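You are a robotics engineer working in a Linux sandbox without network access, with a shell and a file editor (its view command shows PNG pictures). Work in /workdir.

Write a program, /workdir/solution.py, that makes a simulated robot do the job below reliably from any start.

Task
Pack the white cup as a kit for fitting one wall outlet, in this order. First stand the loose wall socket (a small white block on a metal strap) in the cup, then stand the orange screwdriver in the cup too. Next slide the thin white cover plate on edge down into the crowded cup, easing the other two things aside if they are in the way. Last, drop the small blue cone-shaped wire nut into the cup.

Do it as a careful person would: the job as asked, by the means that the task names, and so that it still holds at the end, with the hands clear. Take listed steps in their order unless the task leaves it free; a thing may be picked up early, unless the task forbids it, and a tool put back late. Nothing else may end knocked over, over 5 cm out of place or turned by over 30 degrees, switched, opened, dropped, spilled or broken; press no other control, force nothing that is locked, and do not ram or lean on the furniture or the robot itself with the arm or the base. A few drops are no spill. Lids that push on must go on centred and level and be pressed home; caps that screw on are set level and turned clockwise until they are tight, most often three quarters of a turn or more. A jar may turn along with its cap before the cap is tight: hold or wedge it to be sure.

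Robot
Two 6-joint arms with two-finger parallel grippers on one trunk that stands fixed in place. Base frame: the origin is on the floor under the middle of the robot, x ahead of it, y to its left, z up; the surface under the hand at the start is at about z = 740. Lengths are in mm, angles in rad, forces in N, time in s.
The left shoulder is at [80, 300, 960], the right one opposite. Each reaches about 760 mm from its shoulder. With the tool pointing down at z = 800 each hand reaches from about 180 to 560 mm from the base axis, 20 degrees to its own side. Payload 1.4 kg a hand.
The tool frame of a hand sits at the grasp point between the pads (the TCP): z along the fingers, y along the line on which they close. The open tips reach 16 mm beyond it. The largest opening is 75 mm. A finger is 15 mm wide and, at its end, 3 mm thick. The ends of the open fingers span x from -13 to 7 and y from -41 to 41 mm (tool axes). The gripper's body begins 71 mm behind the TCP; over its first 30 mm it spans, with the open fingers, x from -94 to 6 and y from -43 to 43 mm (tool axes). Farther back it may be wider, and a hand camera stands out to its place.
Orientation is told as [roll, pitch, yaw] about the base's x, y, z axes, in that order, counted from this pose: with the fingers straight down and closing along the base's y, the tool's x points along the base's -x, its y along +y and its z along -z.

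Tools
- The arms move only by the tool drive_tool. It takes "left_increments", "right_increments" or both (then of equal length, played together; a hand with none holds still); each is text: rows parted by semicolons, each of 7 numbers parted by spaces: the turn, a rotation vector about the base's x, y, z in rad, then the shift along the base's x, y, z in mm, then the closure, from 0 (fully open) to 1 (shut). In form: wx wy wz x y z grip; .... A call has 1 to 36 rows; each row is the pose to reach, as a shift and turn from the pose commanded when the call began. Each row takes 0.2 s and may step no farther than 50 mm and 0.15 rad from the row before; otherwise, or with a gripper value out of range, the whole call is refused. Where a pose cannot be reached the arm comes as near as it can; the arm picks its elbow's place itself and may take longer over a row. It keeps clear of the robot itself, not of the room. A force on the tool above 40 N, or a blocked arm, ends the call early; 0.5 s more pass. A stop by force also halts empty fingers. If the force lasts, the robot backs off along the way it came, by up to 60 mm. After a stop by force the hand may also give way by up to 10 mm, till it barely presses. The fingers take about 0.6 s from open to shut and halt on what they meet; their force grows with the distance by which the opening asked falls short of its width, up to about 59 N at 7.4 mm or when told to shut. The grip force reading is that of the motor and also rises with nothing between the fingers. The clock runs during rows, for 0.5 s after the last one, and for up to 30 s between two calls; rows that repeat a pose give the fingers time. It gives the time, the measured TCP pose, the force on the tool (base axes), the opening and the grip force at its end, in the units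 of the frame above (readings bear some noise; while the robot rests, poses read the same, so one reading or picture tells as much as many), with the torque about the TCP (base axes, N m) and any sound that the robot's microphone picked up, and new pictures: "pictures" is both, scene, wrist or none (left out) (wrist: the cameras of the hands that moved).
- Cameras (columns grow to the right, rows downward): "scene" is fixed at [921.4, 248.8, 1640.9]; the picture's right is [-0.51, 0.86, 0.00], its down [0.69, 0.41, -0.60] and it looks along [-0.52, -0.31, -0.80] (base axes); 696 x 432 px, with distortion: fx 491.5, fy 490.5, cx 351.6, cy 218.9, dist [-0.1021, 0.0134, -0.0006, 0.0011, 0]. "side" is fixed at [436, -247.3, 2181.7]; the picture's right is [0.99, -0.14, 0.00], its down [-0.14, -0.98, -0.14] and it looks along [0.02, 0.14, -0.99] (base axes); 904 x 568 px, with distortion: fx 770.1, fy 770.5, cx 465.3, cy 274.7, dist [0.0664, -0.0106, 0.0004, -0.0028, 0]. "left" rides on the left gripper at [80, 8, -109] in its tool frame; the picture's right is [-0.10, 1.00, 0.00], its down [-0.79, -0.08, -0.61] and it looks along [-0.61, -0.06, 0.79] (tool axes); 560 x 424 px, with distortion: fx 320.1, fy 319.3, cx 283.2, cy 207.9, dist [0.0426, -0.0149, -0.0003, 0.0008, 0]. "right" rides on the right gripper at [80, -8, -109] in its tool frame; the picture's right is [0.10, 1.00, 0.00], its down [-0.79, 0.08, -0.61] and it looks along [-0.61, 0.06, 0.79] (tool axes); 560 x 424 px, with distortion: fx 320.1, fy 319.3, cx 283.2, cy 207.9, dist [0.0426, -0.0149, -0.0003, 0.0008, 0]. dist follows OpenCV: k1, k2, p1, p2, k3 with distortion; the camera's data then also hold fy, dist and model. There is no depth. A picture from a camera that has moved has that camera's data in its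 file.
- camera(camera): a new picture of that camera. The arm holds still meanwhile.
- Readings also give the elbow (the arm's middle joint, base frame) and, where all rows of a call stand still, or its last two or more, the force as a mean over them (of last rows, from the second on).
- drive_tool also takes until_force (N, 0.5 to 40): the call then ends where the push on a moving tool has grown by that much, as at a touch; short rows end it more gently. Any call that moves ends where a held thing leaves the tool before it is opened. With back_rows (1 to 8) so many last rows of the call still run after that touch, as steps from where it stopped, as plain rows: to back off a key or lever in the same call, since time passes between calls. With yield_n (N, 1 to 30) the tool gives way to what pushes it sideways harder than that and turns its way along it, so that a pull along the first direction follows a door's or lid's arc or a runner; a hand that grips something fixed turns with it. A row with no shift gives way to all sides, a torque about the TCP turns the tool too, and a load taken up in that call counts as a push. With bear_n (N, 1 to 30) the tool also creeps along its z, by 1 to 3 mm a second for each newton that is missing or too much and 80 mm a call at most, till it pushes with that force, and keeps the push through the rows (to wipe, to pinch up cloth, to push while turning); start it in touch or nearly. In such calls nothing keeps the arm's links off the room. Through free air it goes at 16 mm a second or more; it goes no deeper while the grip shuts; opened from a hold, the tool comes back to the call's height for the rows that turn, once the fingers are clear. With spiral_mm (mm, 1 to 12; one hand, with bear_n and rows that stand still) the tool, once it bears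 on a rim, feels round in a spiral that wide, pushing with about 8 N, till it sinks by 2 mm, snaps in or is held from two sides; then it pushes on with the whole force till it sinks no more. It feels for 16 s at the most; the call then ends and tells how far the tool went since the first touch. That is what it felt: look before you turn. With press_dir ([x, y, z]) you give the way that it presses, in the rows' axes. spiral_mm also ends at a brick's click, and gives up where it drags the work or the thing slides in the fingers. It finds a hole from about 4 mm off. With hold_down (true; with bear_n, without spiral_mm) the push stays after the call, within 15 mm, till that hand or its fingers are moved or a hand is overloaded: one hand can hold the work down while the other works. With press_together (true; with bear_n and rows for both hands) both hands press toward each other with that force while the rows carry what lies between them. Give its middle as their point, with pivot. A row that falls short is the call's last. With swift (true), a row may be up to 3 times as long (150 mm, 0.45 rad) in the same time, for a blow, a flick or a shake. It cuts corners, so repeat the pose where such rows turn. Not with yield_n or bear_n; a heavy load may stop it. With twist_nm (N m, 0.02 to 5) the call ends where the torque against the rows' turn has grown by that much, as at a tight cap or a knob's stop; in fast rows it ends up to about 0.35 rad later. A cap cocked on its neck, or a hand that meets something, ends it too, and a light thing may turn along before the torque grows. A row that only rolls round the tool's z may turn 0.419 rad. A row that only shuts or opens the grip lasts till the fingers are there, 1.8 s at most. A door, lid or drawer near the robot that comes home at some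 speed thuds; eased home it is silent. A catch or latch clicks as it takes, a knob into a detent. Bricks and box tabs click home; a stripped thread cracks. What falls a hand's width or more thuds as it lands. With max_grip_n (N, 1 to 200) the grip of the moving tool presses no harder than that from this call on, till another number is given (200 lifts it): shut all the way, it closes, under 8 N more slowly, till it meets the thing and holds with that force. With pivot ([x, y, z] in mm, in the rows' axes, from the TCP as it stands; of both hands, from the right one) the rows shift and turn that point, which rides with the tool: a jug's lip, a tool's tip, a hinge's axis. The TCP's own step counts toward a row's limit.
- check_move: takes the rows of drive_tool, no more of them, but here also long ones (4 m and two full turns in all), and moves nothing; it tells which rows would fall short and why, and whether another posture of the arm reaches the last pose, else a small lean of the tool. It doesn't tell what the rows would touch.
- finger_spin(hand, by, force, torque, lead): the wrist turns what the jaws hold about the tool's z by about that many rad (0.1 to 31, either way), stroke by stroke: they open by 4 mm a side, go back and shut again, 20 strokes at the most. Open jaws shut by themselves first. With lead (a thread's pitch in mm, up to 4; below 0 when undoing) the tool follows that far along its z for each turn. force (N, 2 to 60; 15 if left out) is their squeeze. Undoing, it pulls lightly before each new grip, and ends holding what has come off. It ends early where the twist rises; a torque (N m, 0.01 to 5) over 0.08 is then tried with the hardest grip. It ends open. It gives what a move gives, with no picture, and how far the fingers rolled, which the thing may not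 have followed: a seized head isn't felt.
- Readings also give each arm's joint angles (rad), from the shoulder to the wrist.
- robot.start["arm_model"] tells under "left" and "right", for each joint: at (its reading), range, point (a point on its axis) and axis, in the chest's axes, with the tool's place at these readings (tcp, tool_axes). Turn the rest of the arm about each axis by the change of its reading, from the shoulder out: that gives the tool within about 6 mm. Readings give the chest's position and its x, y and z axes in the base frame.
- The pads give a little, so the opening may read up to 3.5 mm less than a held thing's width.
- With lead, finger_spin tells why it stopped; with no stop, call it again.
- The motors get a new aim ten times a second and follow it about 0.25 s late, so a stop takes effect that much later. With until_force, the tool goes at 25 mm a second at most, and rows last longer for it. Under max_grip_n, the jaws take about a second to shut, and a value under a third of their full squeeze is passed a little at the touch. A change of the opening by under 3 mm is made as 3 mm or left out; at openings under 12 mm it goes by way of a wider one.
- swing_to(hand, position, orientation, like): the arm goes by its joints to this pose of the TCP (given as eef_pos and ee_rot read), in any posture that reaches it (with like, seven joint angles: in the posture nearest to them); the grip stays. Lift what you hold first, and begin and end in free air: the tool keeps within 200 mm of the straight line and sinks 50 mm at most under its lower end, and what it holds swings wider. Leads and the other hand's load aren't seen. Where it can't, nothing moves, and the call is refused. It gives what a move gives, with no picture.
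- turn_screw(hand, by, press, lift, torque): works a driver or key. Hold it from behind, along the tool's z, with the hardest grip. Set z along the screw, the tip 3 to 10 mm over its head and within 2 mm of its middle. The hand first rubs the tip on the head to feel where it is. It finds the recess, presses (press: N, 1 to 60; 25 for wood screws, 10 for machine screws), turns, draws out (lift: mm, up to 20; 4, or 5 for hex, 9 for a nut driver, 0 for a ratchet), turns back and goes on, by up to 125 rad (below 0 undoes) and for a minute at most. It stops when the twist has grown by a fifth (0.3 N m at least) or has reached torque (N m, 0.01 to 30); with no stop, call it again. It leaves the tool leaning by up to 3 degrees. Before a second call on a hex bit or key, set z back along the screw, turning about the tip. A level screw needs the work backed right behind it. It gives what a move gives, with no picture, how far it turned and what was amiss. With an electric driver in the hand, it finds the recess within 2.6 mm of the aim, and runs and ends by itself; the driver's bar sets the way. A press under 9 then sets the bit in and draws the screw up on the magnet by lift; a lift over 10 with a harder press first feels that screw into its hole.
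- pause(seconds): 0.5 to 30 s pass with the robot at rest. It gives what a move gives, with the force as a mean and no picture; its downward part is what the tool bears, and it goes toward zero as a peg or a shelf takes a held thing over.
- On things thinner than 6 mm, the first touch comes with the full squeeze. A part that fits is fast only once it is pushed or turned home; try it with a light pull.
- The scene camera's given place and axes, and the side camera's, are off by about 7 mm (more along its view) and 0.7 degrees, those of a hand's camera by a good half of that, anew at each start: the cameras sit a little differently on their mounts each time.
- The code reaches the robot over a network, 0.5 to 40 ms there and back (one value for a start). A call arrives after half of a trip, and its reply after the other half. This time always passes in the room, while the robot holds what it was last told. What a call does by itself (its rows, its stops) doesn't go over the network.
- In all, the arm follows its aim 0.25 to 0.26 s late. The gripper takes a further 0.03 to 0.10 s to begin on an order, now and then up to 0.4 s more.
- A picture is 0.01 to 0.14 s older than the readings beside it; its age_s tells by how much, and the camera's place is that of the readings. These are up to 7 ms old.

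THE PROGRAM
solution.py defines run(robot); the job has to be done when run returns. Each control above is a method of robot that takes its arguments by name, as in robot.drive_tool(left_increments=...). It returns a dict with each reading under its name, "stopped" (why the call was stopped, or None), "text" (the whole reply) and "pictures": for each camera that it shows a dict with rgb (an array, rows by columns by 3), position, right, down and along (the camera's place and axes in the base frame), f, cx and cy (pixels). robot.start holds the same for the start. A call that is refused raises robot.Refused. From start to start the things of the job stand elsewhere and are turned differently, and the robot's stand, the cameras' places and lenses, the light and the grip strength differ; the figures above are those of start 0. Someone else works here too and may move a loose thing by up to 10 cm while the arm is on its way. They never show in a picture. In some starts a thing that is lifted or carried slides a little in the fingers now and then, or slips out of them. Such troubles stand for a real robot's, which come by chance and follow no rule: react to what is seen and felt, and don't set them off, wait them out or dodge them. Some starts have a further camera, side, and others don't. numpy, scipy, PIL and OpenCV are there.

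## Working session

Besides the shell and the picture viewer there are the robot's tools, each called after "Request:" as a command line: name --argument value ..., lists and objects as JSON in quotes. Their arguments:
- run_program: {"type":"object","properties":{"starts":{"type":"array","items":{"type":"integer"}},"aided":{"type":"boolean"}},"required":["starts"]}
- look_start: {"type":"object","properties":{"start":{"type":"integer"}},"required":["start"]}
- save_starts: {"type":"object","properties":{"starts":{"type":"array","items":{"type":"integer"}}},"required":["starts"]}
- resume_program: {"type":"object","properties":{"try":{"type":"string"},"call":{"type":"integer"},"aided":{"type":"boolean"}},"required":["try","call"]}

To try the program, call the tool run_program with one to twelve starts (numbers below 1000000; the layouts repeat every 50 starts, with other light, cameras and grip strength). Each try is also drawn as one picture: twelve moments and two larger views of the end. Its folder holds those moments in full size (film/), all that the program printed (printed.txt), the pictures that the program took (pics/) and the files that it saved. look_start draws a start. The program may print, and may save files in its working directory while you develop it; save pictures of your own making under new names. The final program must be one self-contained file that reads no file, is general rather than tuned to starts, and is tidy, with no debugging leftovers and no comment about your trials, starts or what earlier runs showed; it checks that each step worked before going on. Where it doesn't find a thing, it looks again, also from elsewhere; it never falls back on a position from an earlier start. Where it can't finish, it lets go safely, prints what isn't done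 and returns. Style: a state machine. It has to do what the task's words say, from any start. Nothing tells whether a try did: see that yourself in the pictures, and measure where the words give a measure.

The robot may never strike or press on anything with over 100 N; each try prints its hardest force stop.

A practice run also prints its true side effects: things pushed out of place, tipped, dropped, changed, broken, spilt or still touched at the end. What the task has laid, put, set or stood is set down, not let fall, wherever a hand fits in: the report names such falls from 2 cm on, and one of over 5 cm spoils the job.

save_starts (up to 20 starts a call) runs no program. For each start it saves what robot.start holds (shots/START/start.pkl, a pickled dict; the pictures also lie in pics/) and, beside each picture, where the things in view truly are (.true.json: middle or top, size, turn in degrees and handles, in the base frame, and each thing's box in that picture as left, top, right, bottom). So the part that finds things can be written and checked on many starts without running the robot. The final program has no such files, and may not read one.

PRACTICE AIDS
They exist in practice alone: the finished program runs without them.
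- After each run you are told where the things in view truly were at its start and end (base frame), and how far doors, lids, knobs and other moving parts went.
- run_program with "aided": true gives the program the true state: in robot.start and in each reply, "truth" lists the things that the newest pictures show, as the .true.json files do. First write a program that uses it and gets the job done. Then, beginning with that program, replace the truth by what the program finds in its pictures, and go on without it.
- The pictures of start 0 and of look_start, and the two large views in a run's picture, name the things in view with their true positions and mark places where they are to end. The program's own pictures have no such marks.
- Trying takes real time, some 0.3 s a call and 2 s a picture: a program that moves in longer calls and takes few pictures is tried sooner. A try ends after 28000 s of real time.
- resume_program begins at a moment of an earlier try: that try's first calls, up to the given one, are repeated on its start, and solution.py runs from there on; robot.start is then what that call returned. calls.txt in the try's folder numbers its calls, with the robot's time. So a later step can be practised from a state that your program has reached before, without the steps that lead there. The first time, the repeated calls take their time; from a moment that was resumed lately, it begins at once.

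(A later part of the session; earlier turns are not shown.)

Request:
run_program --starts '[6813,6101,6183,6218,6289,6307,6399,6422,6497,6543]'

```text
start 6813: the program ran to its end; ended at 320 s after 169 calls; force stops 0; side effects: none; picture: runs/057_start6813/film.png
truly, at the start (base frame, mm): unfitted wall receptacle middle [391.0, 567.0, 752.0], turned 35.0 degrees; wash cup top [476.0, 349.0, 744.0], turned 10.0 degrees; cross screwdriver middle [321.0, -116.0, 755.0], turned 82.0 degrees; outlet cover plate middle [331.0, 221.0, 743.0], turned -38.0 degrees; wire nut middle [441.0, 256.0, 752.0], turned -122.0 degrees; pendulum lock middle [489.0, -340.0, 787.0], turned to -0.0 degrees (shut 0.0, open 44.0); laser level switch middle [524.0, -339.0, 841.0], turned to -0.0 degrees (shut 0.0, open 44.0); laser level middle [530.0, -350.0, 787.0], turned -75.0 degrees; stud finder middle [370.0, -530.0, 756.0], turned 70.0 degrees; electrical box middle [530.0, -530.0, 775.0], turned -40.0 degrees; stud finder switch middle [355.0, -570.0, 778.0], turned to -0.0 degrees (shut 0.0, open 44.0); flagging tape middle [410.0, 67.0, 755.0], turned -90.0 degrees; brush cup middle [476.0, 349.0, 795.0], turned 10.0 degrees; nine-volt battery middle [600.0, 600.0, 748.0], turned -77.0 degrees; water jug middle [805.0, -159.0, 869.0], turned -60.0 degrees; water jug cap middle [800.0, -150.0, 993.0], turned -60.0 degrees
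truly, at the end (base frame, mm): unfitted wall receptacle middle [503.0, 350.0, 795.0], turned -87.0 degrees; wash cup top [482.0, 349.0, 744.0], turned 13.0 degrees; cross screwdriver middle [493.0, 366.0, 833.0], turned -87.0 degrees; outlet cover plate middle [476.0, 349.0, 801.0], turned -83.0 degrees; wire nut middle [463.0, 343.0, 756.0], turned -175.0 degrees; laser level switch middle [524.0, -339.0, 841.0], turned to -0.0 degrees (shut 0.0, open 44.0); brush cup middle [482.0, 349.0, 795.0], turned 13.0 degrees; pendulum lock middle [489.0, -340.0, 787.0], turned to -0.0 degrees (shut 0.0, open 44.0); stud finder middle [370.0, -530.0, 756.0], turned 70.0 degrees; stud finder switch middle [355.0, -570.0, 778.0], turned to -0.0 degrees (shut 0.0, open 44.0); laser level middle [530.0, -350.0, 787.0], turned -75.0 degrees; electrical box middle [530.0, -530.0, 775.0], turned -40.0 degrees; wire nut middle [604.0, 424.0, 755.0], turned -97.0 degrees; flagging tape middle [410.0, 67.0, 755.0], turned -90.0 degrees; wire nut middle [632.0, 392.0, 755.0], turned -87.0 degrees; wire nut middle [604.0, 519.0, 755.0], turned -180.0 degrees
truly, parts that move: pendulum lock turns from 0 (shut) to 44 (open) degrees: -0 at the start, -0 to -0 on the way, -0 at the end; laser level switch turns from 0 (shut) to 44 (open) degrees: -0 at the start, -0 to -0 on the way, -0 at the end; stud finder switch turns from 0 (shut) to 44 (open) degrees: -0 at the start, -0 to -0 on the way, -0 at the end; battery cover turns from 0 (shut) to 110 (open) degrees: -0 at the start, -0 to -0 on the way, -0 at the end; voltage pen switch turns from 0 (shut) to 44 (open) degrees: -0 at the start, -0 to -0 on the way, -0 at the end
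The cup is packed.

start 6101: the program ran to its end; ended at 339 s after 202 calls; force stops 0; side effects: none; picture: runs/057_start6101/film.png
truly, at the start (base frame, mm): unfitted wall receptacle middle [572.0, 374.0, 752.0], turned -114.0 degrees; wash cup top [617.0, 90.0, 744.0], turned 139.0 degrees; cross screwdriver middle [479.0, -243.0, 755.0], turned -73.0 degrees; outlet cover plate middle [398.0, 94.0, 743.0], turned -116.0 degrees; wire nut middle [375.0, 205.0, 752.0], turned 46.0 degrees; pendulum lock middle [589.0, -390.0, 787.0], turned to -0.0 degrees (shut 0.0, open 44.0); laser level switch middle [624.0, -389.0, 841.0], turned to -0.0 degrees (shut 0.0, open 44.0); laser level middle [630.0, -400.0, 787.0], turned -75.0 degrees; flagging tape middle [510.0, -60.0, 755.0], turned -90.0 degrees; stud finder middle [470.0, -580.0, 756.0], turned 70.0 degrees; stud finder switch middle [455.0, -620.0, 778.0], turned to -0.0 degrees (shut 0.0, open 44.0); electrical box middle [630.0, -580.0, 775.0], turned -40.0 degrees; nine-volt battery middle [700.0, 550.0, 748.0], turned -77.0 degrees
truly, at the end (base frame, mm): unfitted wall receptacle middle [646.0, 81.0, 796.0], turned -110.0 degrees; wash cup top [625.0, 89.0, 744.0], turned 140.0 degrees; cross screwdriver middle [639.0, 101.0, 833.0], turned -112.0 degrees; outlet cover plate middle [616.0, 93.0, 801.0], turned 66.0 degrees; pendulum lock middle [589.0, -390.0, 787.0], turned to -0.0 degrees (shut 0.0, open 44.0); laser level switch middle [624.0, -389.0, 841.0], turned to -0.0 degrees (shut 0.0, open 44.0); stud finder middle [470.0, -580.0, 756.0], turned 70.0 degrees; stud finder switch middle [455.0, -620.0, 778.0], turned to -0.0 degrees (shut 0.0, open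 44.0); laser level middle [630.0, -400.0, 787.0], turned -75.0 degrees; flagging tape middle [510.0, -60.0, 755.0], turned -90.0 degrees
truly, parts that move: pendulum lock turns from 0 (shut) to 44 (open) degrees: -0 at the start, -0 to -0 on the way, -0 at the end; laser level switch turns from 0 (shut) to 44 (open) degrees: -0 at the start, -0 to -0 on the way, -0 at the end; stud finder switch turns from 0 (shut) to 44 (open) degrees: -0 at the start, -0 to -0 on the way, -0 at the end; voltage pen switch turns from 0 (shut) to 44 (open) degrees: -0 at the start, -0 to -0 on the way, -0 at the end; print button slides from 0 (shut) to 3 (open) mm: -0 at the start, -0 to -0 on the way, -0 at the end; label dial turns from 0 (shut) to 120 (open) degrees: 0 at the start, 0 to 0 on the way, 0 at the end
The cup is packed.

start 6183: the program ran to its end; ended at 468 s after 268 calls; force stops 0; side effects: none; picture: runs/057_start6183/film.png
truly, at the start (base frame, mm): unfitted wall receptacle middle [628.0, 365.0, 752.0], turned 151.0 degrees; cross screwdriver middle [532.0, -282.0, 755.0], turned 170.0 degrees; outlet cover plate middle [500.0, 16.0, 743.0], turned 43.0 degrees; wire nut middle [489.0, 192.0, 752.0], turned 41.0 degrees; pendulum lock middle [589.0, -390.0, 787.0], turned to -0.0 degrees (shut 0.0, open 44.0); laser level switch middle [624.0, -389.0, 841.0], turned to -0.0 degrees (shut 0.0, open 44.0); flagging tape middle [568.0, -140.0, 755.0], turned -90.0 degrees; laser level middle [630.0, -400.0, 787.0], turned -75.0 degrees; stud finder middle [470.0, -580.0, 756.0], turned 70.0 degrees; stud finder switch middle [455.0, -620.0, 778.0], turned to -0.0 degrees (shut 0.0, open 44.0); electrical box middle [630.0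, -580.0, 775.0], turned -40.0 degrees; nine-volt battery middle [700.0, 550.0, 748.0], turned -77.0 degrees; wire nut middle [704.0, 469.0, 755.0], turned -180.0 degrees; battery cover middle [716.0, 660.0, 778.0], turned to -0.0 degrees (shut 0.0, open 110.0)
truly, at the end (base frame, mm): unfitted wall receptacle middle [707.0, 35.0, 796.0], turned -113.0 degrees; wash cup top [686.0, 43.0, 744.0], turned -102.0 degrees; cross screwdriver middle [702.0, 54.0, 833.0], turned -114.0 degrees; outlet cover plate middle [680.0, 46.0, 801.0], turned -112.0 degrees; pendulum lock middle [589.0, -390.0, 787.0], turned to -0.0 degrees (shut 0.0, open 44.0); laser level switch middle [624.0, -389.0, 841.0], turned to -0.0 degrees (shut 0.0, open 44.0); stud finder middle [470.0, -580.0, 756.0], turned 70.0 degrees; stud finder switch middle [455.0, -620.0, 778.0], turned to -0.0 degrees (shut 0.0, open 44.0); laser level middle [630.0, -400.0, 787.0], turned -75.0 degrees; flagging tape middle [568.0, -140.0, 755.0], turned -90.0 degrees
truly, parts that move: pendulum lock turns from 0 (shut) to 44 (open) degrees: -0 at the start, -0 to -0 on the way, -0 at the end; laser level switch turns from 0 (shut) to 44 (open) degrees: -0 at the start, -0 to -0 on the way, -0 at the end; stud finder switch turns from 0 (shut) to 44 (open) degrees: -0 at the start, -0 to -0 on the way, -0 at the end; battery cover turns from 0 (shut) to 110 (open) degrees: -0 at the start, -0 to -0 on the way, -0 at the end; voltage pen switch turns from 0 (shut) to 44 (open) degrees: -0 at the start, -0 to -0 on the way, -0 at the end; print button slides from 0 (shut) to 3 (open) mm: -0 at the start, -0 to -0 on the way, -0 at the end; label dial turns from 0 (shut) to 120 (open) degrees: 0 at the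 start, 0 to 0 on the way, 0 at the end
Setback: the fingers did not close on the plate as they should
Setback: the nut slipped out of the left hand
Setback: the nut was not found
Setback: the nut was not found
Setback: the nut was not found
Setback: the nut was not found
Not seen to be packed: nut

start 6218: the program ran to its end; ended at 356 s after 189 calls; force stops 0; side effects: none; picture: runs/057_start6218/film.png
truly, at the start (base frame, mm): unfitted wall receptacle middle [443.0, 379.0, 752.0], turned 101.0 degrees; wash cup top [538.0, 46.0, 744.0], turned -159.0 degrees; cross screwdriver middle [348.0, -326.0, 755.0], turned 117.0 degrees; outlet cover plate middle [401.0, 50.0, 743.0], turned 28.0 degrees; wire nut middle [373.0, 208.0, 752.0], turned -84.0 degrees; pendulum lock middle [539.0, -340.0, 787.0], turned to -0.0 degrees (shut 0.0, open 44.0); laser level switch middle [574.0, -339.0, 841.0], turned to -0.0 degrees (shut 0.0, open 44.0); laser level middle [580.0, -350.0, 787.0], turned -75.0 degrees; flagging tape middle [460.0, -142.0, 755.0], turned -90.0 degrees; stud finder middle [420.0, -530.0, 756.0], turned 70.0 degrees; brush cup middle [538.0, 46.0, 795.0], turned -159.0 degrees; electrical box middle [580.0, -530.0, 775.0], turned -40.0 degrees; wire nut middle [654.0, 424.0, 755.0], turned -97.0 degrees; wire nut middle [682.0, 392.0, 755.0], turned -87.0 degrees; wire nut middle [710.0, 361.0, 755.0], turned -171.0 degrees; wire nut middle [654.0, 519.0, 755.0], turned -180.0 degrees
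truly, at the end (base frame, mm): unfitted wall receptacle middle [564.0, 30.0, 796.0], turned 61.0 degrees; wash cup top [544.0, 41.0, 744.0], turned -157.0 degrees; cross screwdriver middle [559.0, 50.0, 833.0], turned -118.0 degrees; outlet cover plate middle [533.0, 48.0, 801.0], turned 60.0 degrees; wire nut middle [537.0, 16.0, 791.0], turned -171.0 degrees; laser level switch middle [574.0, -339.0, 841.0], turned to -0.0 degrees (shut 0.0, open 44.0); stud finder middle [420.0, -530.0, 756.0], turned 70.0 degrees; stud finder switch middle [405.0, -570.0, 778.0], turned to -0.0 degrees (shut 0.0, open 44.0); pendulum lock middle [539.0, -340.0, 787.0], turned to -0.0 degrees (shut 0.0, open 44.0); laser level middle [580.0, -350.0, 787.0], turned -75.0 degrees; flagging tape middle [460.0, -142.0, 755.0], turned -90.0 degrees; electrical box middle [580.0, -530.0, 775.0], turned -40.0 degrees; wire nut middle [654.0, 424.0, 755.0], turned -97.0 degrees
truly, parts that move: pendulum lock turns from 0 (shut) to 44 (open) degrees: -0 at the start, -0 to -0 on the way, -0 at the end; laser level switch turns from 0 (shut) to 44 (open) degrees: -0 at the start, -0 to -0 on the way, -0 at the end; stud finder switch turns from 0 (shut) to 44 (open) degrees: -0 at the start, -0 to -0 on the way, -0 at the end; voltage pen switch turns from 0 (shut) to 44 (open) degrees: -0 at the start, -0 to -0 on the way, -0 at the end; print button slides from 0 (shut) to 3 (open) mm: -0 at the start, -0 to -0 on the way, -0 at the end
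The cup is packed.

start 6289: the program ran to its end; ended at 332 s after 182 calls; force stops 0; side effects: none; picture: runs/057_start6289/film.png
truly, at the start (base frame, mm): unfitted wall receptacle middle [386.0, 219.0, 752.0], turned -6.0 degrees; wash cup top [550.0, 84.0, 744.0], turned 106.0 degrees; cross screwdriver middle [320.0, -304.0, 755.0], turned 48.0 degrees; outlet cover plate middle [339.0, -78.0, 743.0], turned -2.0 degrees; wire nut middle [445.0, 180.0, 752.0], turned -151.0 degrees; laser level switch middle [524.0, -389.0, 841.0], turned to -0.0 degrees (shut 0.0, open 44.0); pendulum lock middle [489.0, -390.0, 787.0], turned to -0.0 degrees (shut 0.0, open 44.0); laser level middle [530.0, -400.0, 787.0], turned -75.0 degrees; flagging tape middle [449.0, -140.0, 755.0], turned -90.0 degrees; wire nut middle [604.0, 374.0, 755.0], turned -97.0 degrees; wire nut middle [632.0, 342.0, 755.0], turned -87.0 degrees; brush cup middle [550.0, 84.0, 795.0], turned 106.0 degrees; wire nut middle [660.0, 311.0, 755.0], turned -171.0 degrees; wire nut middle [604.0, 469.0, 755.0], turned -180.0 degrees; wire nut middle [632.0, 438.0, 755.0], turned -175.0 degrees; stud finder middle [370.0, -580.0, 756.0], turned 70.0 degrees
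truly, at the end (base frame, mm): unfitted wall receptacle middle [579.0, 73.0, 796.0], turned 67.0 degrees; cross screwdriver middle [573.0, 92.0, 833.0], turned -116.0 degrees; outlet cover plate middle [547.0, 87.0, 801.0], turned -119.0 degrees; wire nut middle [559.0, 52.0, 757.0], turned 174.0 degrees; laser level switch middle [524.0, -389.0, 841.0], turned to -0.0 degrees (shut 0.0, open 44.0); pendulum lock middle [489.0, -390.0, 787.0], turned to -0.0 degrees (shut 0.0, open 44.0); laser level middle [530.0, -400.0, 787.0], turned -75.0 degrees; stud finder middle [370.0, -580.0, 756.0], turned 70.0 degrees; stud finder switch middle [355.0, -620.0, 778.0], turned to -0.0 degrees (shut 0.0, open 44.0); flagging tape middle [449.0, -140.0, 755.0], turned -90.0 degrees; electrical box middle [530.0, -580.0, 775.0], turned -40.0 degrees; wire nut middle [604.0, 374.0, 755.0], turned -97.0 degrees; wire nut middle [604.0, 469.0, 755.0], turned -180.0 degrees; wire nut middle [632.0, 342.0, 755.0], turned -87.0 degrees; wire nut middle [632.0, 438.0, 755.0], turned -175.0 degrees; wire nut middle [632.0, 469.0, 755.0], turned -88.0 degrees
truly, parts that move: laser level switch turns from 0 (shut) to 44 (open) degrees: -0 at the start, -0 to -0 on the way, -0 at the end; pendulum lock turns from 0 (shut) to 44 (open) degrees: -0 at the start, -0 to -0 on the way, -0 at the end; stud finder switch turns from 0 (shut) to 44 (open) degrees: -0 at the start, -0 to -0 on the way, -0 at the end; voltage pen switch turns from 0 (shut) to 44 (open) degrees: -0 at the start, -0 to -0 on the way, -0 at the end; print button slides from 0 (shut) to 3 (open) mm: -0 at the start, -0 to -0 on the way, -0 at the end; label dial turns from 0 (shut) to 120 (open) degrees: 0 at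 the start, 0 to 0 on the way, 0 at the end
The cup is packed.

start 6307: the program ran to its end; ended at 410 s after 220 calls; force stops 0; side effects: none; picture: runs/057_start6307/film.png
truly, at the start (base frame, mm): unfitted wall receptacle middle [435.0, 319.0, 752.0], turned 30.0 degrees; wash cup top [645.0, 90.0, 744.0], turned -157.0 degrees; cross screwdriver middle [481.0, -330.0, 755.0], turned 91.0 degrees; outlet cover plate middle [482.0, 47.0, 743.0], turned -14.0 degrees; wire nut middle [322.0, 178.0, 752.0], turned -52.0 degrees; pendulum lock middle [539.0, -390.0, 787.0], turned to -0.0 degrees (shut 0.0, open 44.0); laser level switch middle [574.0, -389.0, 841.0], turned to -0.0 degrees (shut 0.0, open 44.0); flagging tape middle [490.0, -140.0, 755.0], turned -90.0 degrees; laser level middle [580.0, -400.0, 787.0], turned -75.0 degrees; wire nut middle [654.0, 374.0, 755.0], turned -97.0 degrees; stud finder middle [420.0, -580.0, 756.0], turned 70.0 degrees; wire nut middle [682.0, 342.0, 755.0], turned -87.0 degrees; wire nut middle [654.0, 469.0, 755.0], turned -180.0 degrees; stud finder switch middle [405.0, -620.0, 778.0], turned to -0.0 degrees (shut 0.0, open 44.0); wire nut middle [710.0, 311.0, 755.0], turned -171.0 degrees; wire nut middle [682.0, 438.0, 755.0], turned -175.0 degrees
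truly, at the end (base frame, mm): unfitted wall receptacle middle [665.0, 75.0, 796.0], turned -116.0 degrees; wash cup top [645.0, 85.0, 744.0], turned -155.0 degrees; cross screwdriver middle [661.0, 95.0, 833.0], turned -114.0 degrees; outlet cover plate middle [633.0, 90.0, 801.0], turned -114.0 degrees; laser level switch middle [574.0, -389.0, 841.0], turned to -0.0 degrees (shut 0.0, open 44.0); pendulum lock middle [539.0, -390.0, 787.0], turned to -0.0 degrees (shut 0.0, open 44.0); stud finder middle [420.0, -580.0, 756.0], turned 70.0 degrees; laser level middle [580.0, -400.0, 787.0], turned -75.0 degrees; stud finder switch middle [405.0, -620.0, 778.0], turned to -0.0 degrees (shut 0.0, open 44.0); flagging tape middle [490.0, -140.0, 755.0], turned -90.0 degrees; electrical box middle [580.0, -580.0, 775.0], turned -40.0 degrees; wire nut middle [654.0, 374.0, 755.0], turned -97.0 degrees; wire nut middle [654.0, 469.0, 755.0], turned -180.0 degrees
truly, parts that move: pendulum lock turns from 0 (shut) to 44 (open) degrees: -0 at the start, -0 to -0 on the way, -0 at the end; laser level switch turns from 0 (shut) to 44 (open) degrees: -0 at the start, -0 to -0 on the way, -0 at the end; stud finder switch turns from 0 (shut) to 44 (open) degrees: -0 at the start, -0 to -0 on the way, -0 at the end; voltage pen switch turns from 0 (shut) to 44 (open) degrees: -0 at the start, -0 to -0 on the way, -0 at the end; print button slides from 0 (shut) to 3 (open) mm: -0 at the start, -0 to -0 on the way, -0 at the end; label dial turns from 0 (shut) to 120 (open) degrees: 0 at the start, 0 to 0 on the way, 0 at the end
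Setback: the socket is not seen where it was
Setback: the fingers did not close on the plate as they should
Setback: the plate slipped out of the left hand
Setback: the plate slipped out of the left hand
The cup is packed.

start 6399: the program ran to its end; ended at 339 s after 190 calls; force stops 0; side effects: none; picture: runs/057_start6399/film.png
truly, at the start (base frame, mm): unfitted wall receptacle middle [539.0, 465.0, 752.0], turned -143.0 degrees; wash cup top [650.0, 71.0, 744.0], turned 1.0 degrees; cross screwdriver middle [462.0, -219.0, 755.0], turned -154.0 degrees; outlet cover plate middle [416.0, 109.0, 743.0], turned 33.0 degrees; wire nut middle [584.0, 265.0, 752.0], turned -144.0 degrees; pendulum lock middle [589.0, -390.0, 787.0], turned to -0.0 degrees (shut 0.0, open 44.0); laser level switch middle [624.0, -389.0, 841.0], turned to -0.0 degrees (shut 0.0, open 44.0); laser level middle [630.0, -400.0, 787.0], turned -75.0 degrees; flagging tape middle [510.0, -28.0, 755.0], turned -90.0 degrees; stud finder middle [470.0, -580.0, 756.0], turned 70.0 degrees; electrical box middle [630.0, -580.0, 775.0], turned -40.0 degrees; nine-volt battery middle [700.0, 550.0, 748.0], turned -77.0 degrees
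truly, at the end (base frame, mm): unfitted wall receptacle middle [672.0, 58.0, 796.0], turned 65.0 degrees; wash cup top [652.0, 68.0, 744.0], turned 1.0 degrees; cross screwdriver middle [667.0, 80.0, 833.0], turned -114.0 degrees; outlet cover plate middle [640.0, 74.0, 801.0], turned -114.0 degrees; wire nut middle [648.0, 37.0, 782.0], turned 159.0 degrees; pendulum lock middle [589.0, -390.0, 787.0], turned to -0.0 degrees (shut 0.0, open 44.0); laser level switch middle [624.0, -389.0, 841.0], turned to -0.0 degrees (shut 0.0, open 44.0); stud finder middle [470.0, -580.0, 756.0], turned 70.0 degrees; stud finder switch middle [455.0, -620.0, 778.0], turned to -0.0 degrees (shut 0.0, open 44.0); laser level middle [630.0, -400.0, 787.0], turned -75.0 degrees
truly, parts that move: pendulum lock turns from 0 (shut) to 44 (open) degrees: -0 at the start, -0 to -0 on the way, -0 at the end; laser level switch turns from 0 (shut) to 44 (open) degrees: -0 at the start, -0 to -0 on the way, -0 at the end; voltage pen switch turns from 0 (shut) to 44 (open) degrees: -0 at the start, -0 to -0 on the way, -0 at the end; battery cover turns from 0 (shut) to 110 (open) degrees: -0 at the start, -0 to -0 on the way, -0 at the end; print button slides from 0 (shut) to 3 (open) mm: -0 at the start, -0 to -0 on the way, -0 at the end; label dial turns from 0 (shut) to 120 (open) degrees: 0 at the start, 0 to 0 on the way, 0 at the end; stud finder switch turns from 0 (shut) to 44 (open) degrees: -0 at the start, -0 to -0 on the way, -0 at the end
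Setback: the screwdriver slipped out of the right hand
The cup is packed.

start 6422: the program ran to its end; ended at 349 s after 185 calls; force stops 0; side effects: none; picture: runs/057_start6422/film.png
truly, at the start (base frame, mm): unfitted wall receptacle middle [363.0, 234.0, 752.0], turned -97.0 degrees; wash cup top [530.0, 104.0, 744.0], turned -5.0 degrees; cross screwdriver middle [399.0, -299.0, 755.0], turned 137.0 degrees; outlet cover plate middle [420.0, 133.0, 743.0], turned -2.0 degrees; wire nut middle [545.0, 185.0, 752.0], turned -107.0 degrees; laser level switch middle [574.0, -389.0, 841.0], turned to -0.0 degrees (shut 0.0, open 44.0); laser level middle [580.0, -400.0, 787.0], turned -75.0 degrees; flagging tape middle [460.0, -94.0, 755.0], turned -90.0 degrees; brush cup middle [530.0, 104.0, 795.0], turned -5.0 degrees; wire nut middle [654.0, 374.0, 755.0], turned -97.0 degrees; stud finder middle [420.0, -580.0, 756.0], turned 70.0 degrees; wire nut middle [682.0, 342.0, 755.0], turned -87.0 degrees; stud finder switch middle [405.0, -620.0, 778.0], turned to -0.0 degrees (shut 0.0, open 44.0); wire nut middle [654.0, 469.0, 755.0], turned -180.0 degrees; wire nut middle [710.0, 311.0, 755.0], turned -171.0 degrees; wire nut middle [682.0, 438.0, 755.0], turned -175.0 degrees
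truly, at the end (base frame, mm): unfitted wall receptacle middle [556.0, 94.0, 795.0], turned -116.0 degrees; wash cup top [537.0, 103.0, 744.0], turned -8.0 degrees; cross screwdriver middle [538.0, 86.0, 833.0], turned 65.0 degrees; outlet cover plate middle [526.0, 107.0, 801.0], turned -110.0 degrees; wire nut middle [515.0, 109.0, 750.0], turned 53.0 degrees; laser level switch middle [574.0, -389.0, 841.0], turned to -0.0 degrees (shut 0.0, open 44.0); pendulum lock middle [539.0, -390.0, 787.0], turned to -0.0 degrees (shut 0.0, open 44.0); stud finder middle [420.0, -580.0, 756.0], turned 70.0 degrees; stud finder switch middle [405.0, -620.0, 778.0], turned to -0.0 degrees (shut 0.0, open 44.0); laser level middle [580.0, -400.0, 787.0], turned -75.0 degrees; flagging tape middle [460.0, -94.0, 755.0], turned -90.0 degrees; brush cup middle [537.0, 103.0, 795.0], turned -8.0 degrees; electrical box middle [580.0, -580.0, 775.0], turned -40.0 degrees; wire nut middle [654.0, 374.0, 755.0], turned -97.0 degrees; wire nut middle [654.0, 469.0, 755.0], turned -180.0 degrees
truly, parts that move: laser level switch turns from 0 (shut) to 44 (open) degrees: -0 at the start, -0 to -0 on the way, -0 at the end; stud finder switch turns from 0 (shut) to 44 (open) degrees: -0 at the start, -0 to -0 on the way, -0 at the end; pendulum lock turns from 0 (shut) to 44 (open) degrees: -0 at the start, -0 to -0 on the way, -0 at the end; voltage pen switch turns from 0 (shut) to 44 (open) degrees: -0 at the start, -0 to -0 on the way, -0 at the end; print button slides from 0 (shut) to 3 (open) mm: -0 at the start, -0 to -0 on the way, -0 at the end; label dial turns from 0 (shut) to 120 (open) degrees: 0 at the start, 0 to 0 on the way, 0 at the end
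Setback: the nut is not seen where it was
The cup is packed.

start 6497: the program ran to its end; ended at 361 s after 192 calls; force stops 0; side effects: none; picture: runs/057_start6497/film.png
truly, at the start (base frame, mm): unfitted wall receptacle middle [372.0, 277.0, 752.0], turned 138.0 degrees; wash cup top [419.0, 141.0, 744.0], turned -178.0 degrees; cross screwdriver middle [360.0, -291.0, 755.0], turned 85.0 degrees; outlet cover plate middle [304.0, 9.0, 743.0], turned -173.0 degrees; wire nut middle [267.0, 209.0, 752.0], turned 36.0 degrees; brush cup middle [419.0, 141.0, 795.0], turned -178.0 degrees; laser level switch middle [524.0, -439.0, 841.0], turned to -0.0 degrees (shut 0.0, open 44.0); pendulum lock middle [489.0, -440.0, 787.0], turned to -0.0 degrees (shut 0.0, open 44.0); laser level middle [530.0, -450.0, 787.0], turned -75.0 degrees; flagging tape middle [410.0, -101.0, 755.0], turned -90.0 degrees; wire nut middle [604.0, 324.0, 755.0], turned -97.0 degrees; wire nut middle [632.0, 292.0, 755.0], turned -87.0 degrees; wire nut middle [604.0, 419.0, 755.0], turned -180.0 degrees; wire nut middle [632.0, 388.0, 755.0], turned -175.0 degrees; wire nut middle [632.0, 419.0, 755.0], turned -88.0 degrees; wire nut middle [660.0, 261.0, 755.0], turned -171.0 degrees
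truly, at the end (base frame, mm): unfitted wall receptacle middle [444.0, 129.0, 795.0], turned 71.0 degrees; cross screwdriver middle [441.0, 147.0, 833.0], turned -113.0 degrees; outlet cover plate middle [414.0, 141.0, 801.0], turned -116.0 degrees; wire nut middle [412.0, 114.0, 791.0], turned 107.0 degrees; laser level switch middle [524.0, -439.0, 841.0], turned to -0.0 degrees (shut 0.0, open 44.0); pendulum lock middle [489.0, -440.0, 787.0], turned to -0.0 degrees (shut 0.0, open 44.0); laser level middle [530.0, -450.0, 787.0], turned -75.0 degrees; brush cup middle [425.0, 136.0, 795.0], turned -176.0 degrees; stud finder middle [370.0, -630.0, 756.0], turned 70.0 degrees; flagging tape middle [410.0, -101.0, 755.0], turned -90.0 degrees; stud finder switch middle [355.0, -670.0, 778.0], turned to -0.0 degrees (shut 0.0, open 44.0); wire nut middle [604.0, 324.0, 755.0], turned -97.0 degrees; wire nut middle [604.0, 419.0, 755.0], turned -180.0 degrees; nine-volt battery middle [600.0, 500.0, 748.0], turned -77.0 degrees; wire nut middle [632.0, 388.0, 755.0], turned -175.0 degrees; wire nut middle [632.0, 419.0, 755.0], turned -88.0 degrees
truly, parts that move: laser level switch turns from 0 (shut) to 44 (open) degrees: -0 at the start, -0 to -0 on the way, -0 at the end; pendulum lock turns from 0 (shut) to 44 (open) degrees: -0 at the start, -0 to -0 on the way, -0 at the end; stud finder switch turns from 0 (shut) to 44 (open) degrees: -0 at the start, -0 to -0 on the way, -0 at the end; voltage pen switch turns from 0 (shut) to 44 (open) degrees: -0 at the start, -0 to -0 on the way, -0 at the end
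The cup is packed.

start 6543: the program ran to its end; ended at 334 s after 196 calls; force stops 0; side effects: none; picture: runs/057_start6543/film.png
truly, at the start (base frame, mm): unfitted wall receptacle middle [309.0, 182.0, 752.0], turned 171.0 degrees; wash cup top [541.0, 104.0, 744.0], turned -120.0 degrees; cross screwdriver middle [368.0, -329.0, 755.0], turned -133.0 degrees; outlet cover plate middle [325.0, -64.0, 743.0], turned -165.0 degrees; wire nut middle [455.0, 148.0, 752.0], turned 20.0 degrees; laser level switch middle [524.0, -389.0, 841.0], turned to -0.0 degrees (shut 0.0, open 44.0); pendulum lock middle [489.0, -390.0, 787.0], turned to -0.0 degrees (shut 0.0, open 44.0); laser level middle [530.0, -400.0, 787.0], turned -75.0 degrees; flagging tape middle [455.0, -140.0, 755.0], turned -90.0 degrees; wire nut middle [604.0, 374.0, 755.0], turned -97.0 degrees; brush cup middle [541.0, 104.0, 795.0], turned -120.0 degrees; wire nut middle [632.0, 342.0, 755.0], turned -87.0 degrees; wire nut middle [660.0, 311.0, 755.0], turned -171.0 degrees; parts tray middle [660.0, 390.0, 754.0], turned -90.0 degrees; stud finder middle [370.0, -580.0, 756.0], turned 70.0 degrees; wire nut middle [660.0, 406.0, 755.0], turned -173.0 degrees
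truly, at the end (base frame, mm): unfitted wall receptacle middle [572.0, 91.0, 796.0], turned -118.0 degrees; wash cup top [552.0, 101.0, 744.0], turned -126.0 degrees; cross screwdriver middle [555.0, 83.0, 833.0], turned 67.0 degrees; outlet cover plate middle [540.0, 106.0, 801.0], turned -113.0 degrees; wire nut middle [577.0, 117.0, 757.0], turned -69.0 degrees; laser level switch middle [524.0, -389.0, 841.0], turned to -0.0 degrees (shut 0.0, open 44.0); pendulum lock middle [489.0, -390.0, 787.0], turned to -0.0 degrees (shut 0.0, open 44.0); laser level middle [530.0, -400.0, 787.0], turned -75.0 degrees; stud finder middle [370.0, -580.0, 756.0], turned 70.0 degrees; stud finder switch middle [355.0, -620.0, 778.0], turned to -0.0 degrees (shut 0.0, open 44.0); flagging tape middle [455.0, -140.0, 755.0], turned -90.0 degrees; electrical box middle [530.0, -580.0, 775.0], turned -40.0 degrees; wire nut middle [604.0, 374.0, 755.0], turned -97.0 degrees; wire nut middle [604.0, 469.0, 755.0], turned -180.0 degrees; wire nut middle [632.0, 342.0, 755.0], turned -87.0 degrees; wire nut middle [632.0, 438.0, 755.0], turned -175.0 degrees
truly, parts that move: laser level switch turns from 0 (shut) to 44 (open) degrees: -0 at the start, -0 to -0 on the way, -0 at the end; pendulum lock turns from 0 (shut) to 44 (open) degrees: -0 at the start, -0 to -0 on the way, -0 at the end; stud finder switch turns from 0 (shut) to 44 (open) degrees: -0 at the start, -0 to -0 on the way, -0 at the end; voltage pen switch turns from 0 (shut) to 44 (open) degrees: -0 at the start, -0 to -0 on the way, -0 at the end; print button slides from 0 (shut) to 3 (open) mm: -0 at the start, -0 to -0 on the way, -0 at the end; label dial turns from 0 (shut) to 120 (open) degrees: 0 at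 the start, 0 to 0 on the way, 0 at the end
Setback: the screwdriver slipped out of the right hand
The cup is packed.
```

```bash
cd /workdir; ls; cmp solution.py dev/final_057.py && echo same; ls -d tries/057* 2>/dev/null || find . -maxdepth 3 -name "057_start*" | head -20; cat dev/peek.py
```

```text
dev
pics
runs
shots
solution.py
start0
same
./runs/057_start6307
./runs/057_start6543
./runs/057_start6813
./runs/057_start6497
./runs/057_start6183
./runs/057_start6101
./runs/057_start6289
./runs/057_start6422
./runs/057_start6399
./runs/057_start6218
def run(robot):
    for k in range(3):
        for c in ('left','right','scene','side'):
            try: r=robot.camera(camera=c)
            except robot.Refused: continue
            print(k,c,[(t['name'],t.get('centre',t.get('top'))) for t in r.get('truth') or [] if 'nut' in t['name'] and abs(t['centre'][2]-755)>0.4 or 'cup' in t['name']])
        robot.drive_tool(left_increments='0 0 0 0 0 20 0.5; 0 0 0 10 0 40 0.5')
```

```bash
cd /workdir; for s in 6101 6307 6183; do echo == $s; ls runs/057_start$s; cat runs/057_start$s/printed.txt; tail -n 14 runs/057_start$s/calls.txt | cut -c1-220; done
```

```text
== 6101
calls.txt
film
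film.png
pics
printed.txt
solution.py
The cup is packed.
189 320.7 s drive_tool
190 321.4 s drive_tool
191 322.9 s drive_tool
192 324.2 s drive_tool
193 326.0 s drive_tool
194 327.1 s drive_tool
195 328.0 s drive_tool
196 329.5 s drive_tool
197 332.1 s drive_tool
198 334.3 s drive_tool
199 334.3 s camera
200 338.4 s drive_tool
201 338.4 s camera
202 338.6 s camera
== 6307
calls.txt
film
film.png
pics
printed.txt
solution.py
Setback: the socket is not seen where it was
Setback: the fingers did not close on the plate as they should
Setback: the plate slipped out of the left hand
Setback: the plate slipped out of the left hand
The cup is packed.
207 393.7 s drive_tool
208 394.4 s drive_tool
209 395.7 s drive_tool
210 396.4 s drive_tool
211 397.2 s drive_tool
212 398.0 s drive_tool
213 398.9 s drive_tool
214 400.2 s drive_tool
215 402.7 s drive_tool
216 405.0 s drive_tool
217 405.0 s camera
218 409.4 s drive_tool
219 409.4 s camera
220 409.6 s camera
== 6183
calls.txt
film
film.png
pics
printed.txt
solution.py
Setback: the fingers did not close on the plate as they should
Setback: the nut slipped out of the left hand
Setback: the nut was not found
Setback: the nut was not found
Setback: the nut was not found
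Setback: the nut was not found
Not seen to be packed: nut
255 443.1 s camera
256 443.2 s camera
257 447.5 s drive_tool
258 447.5 s camera
259 452.2 s drive_tool
260 452.2 s camera
261 454.7 s drive_tool
262 454.7 s camera
263 458.7 s drive_tool
264 461.6 s drive_tool
265 461.6 s camera
266 464.0 s drive_tool
267 464.1 s camera
268 468.1 s drive_tool
```

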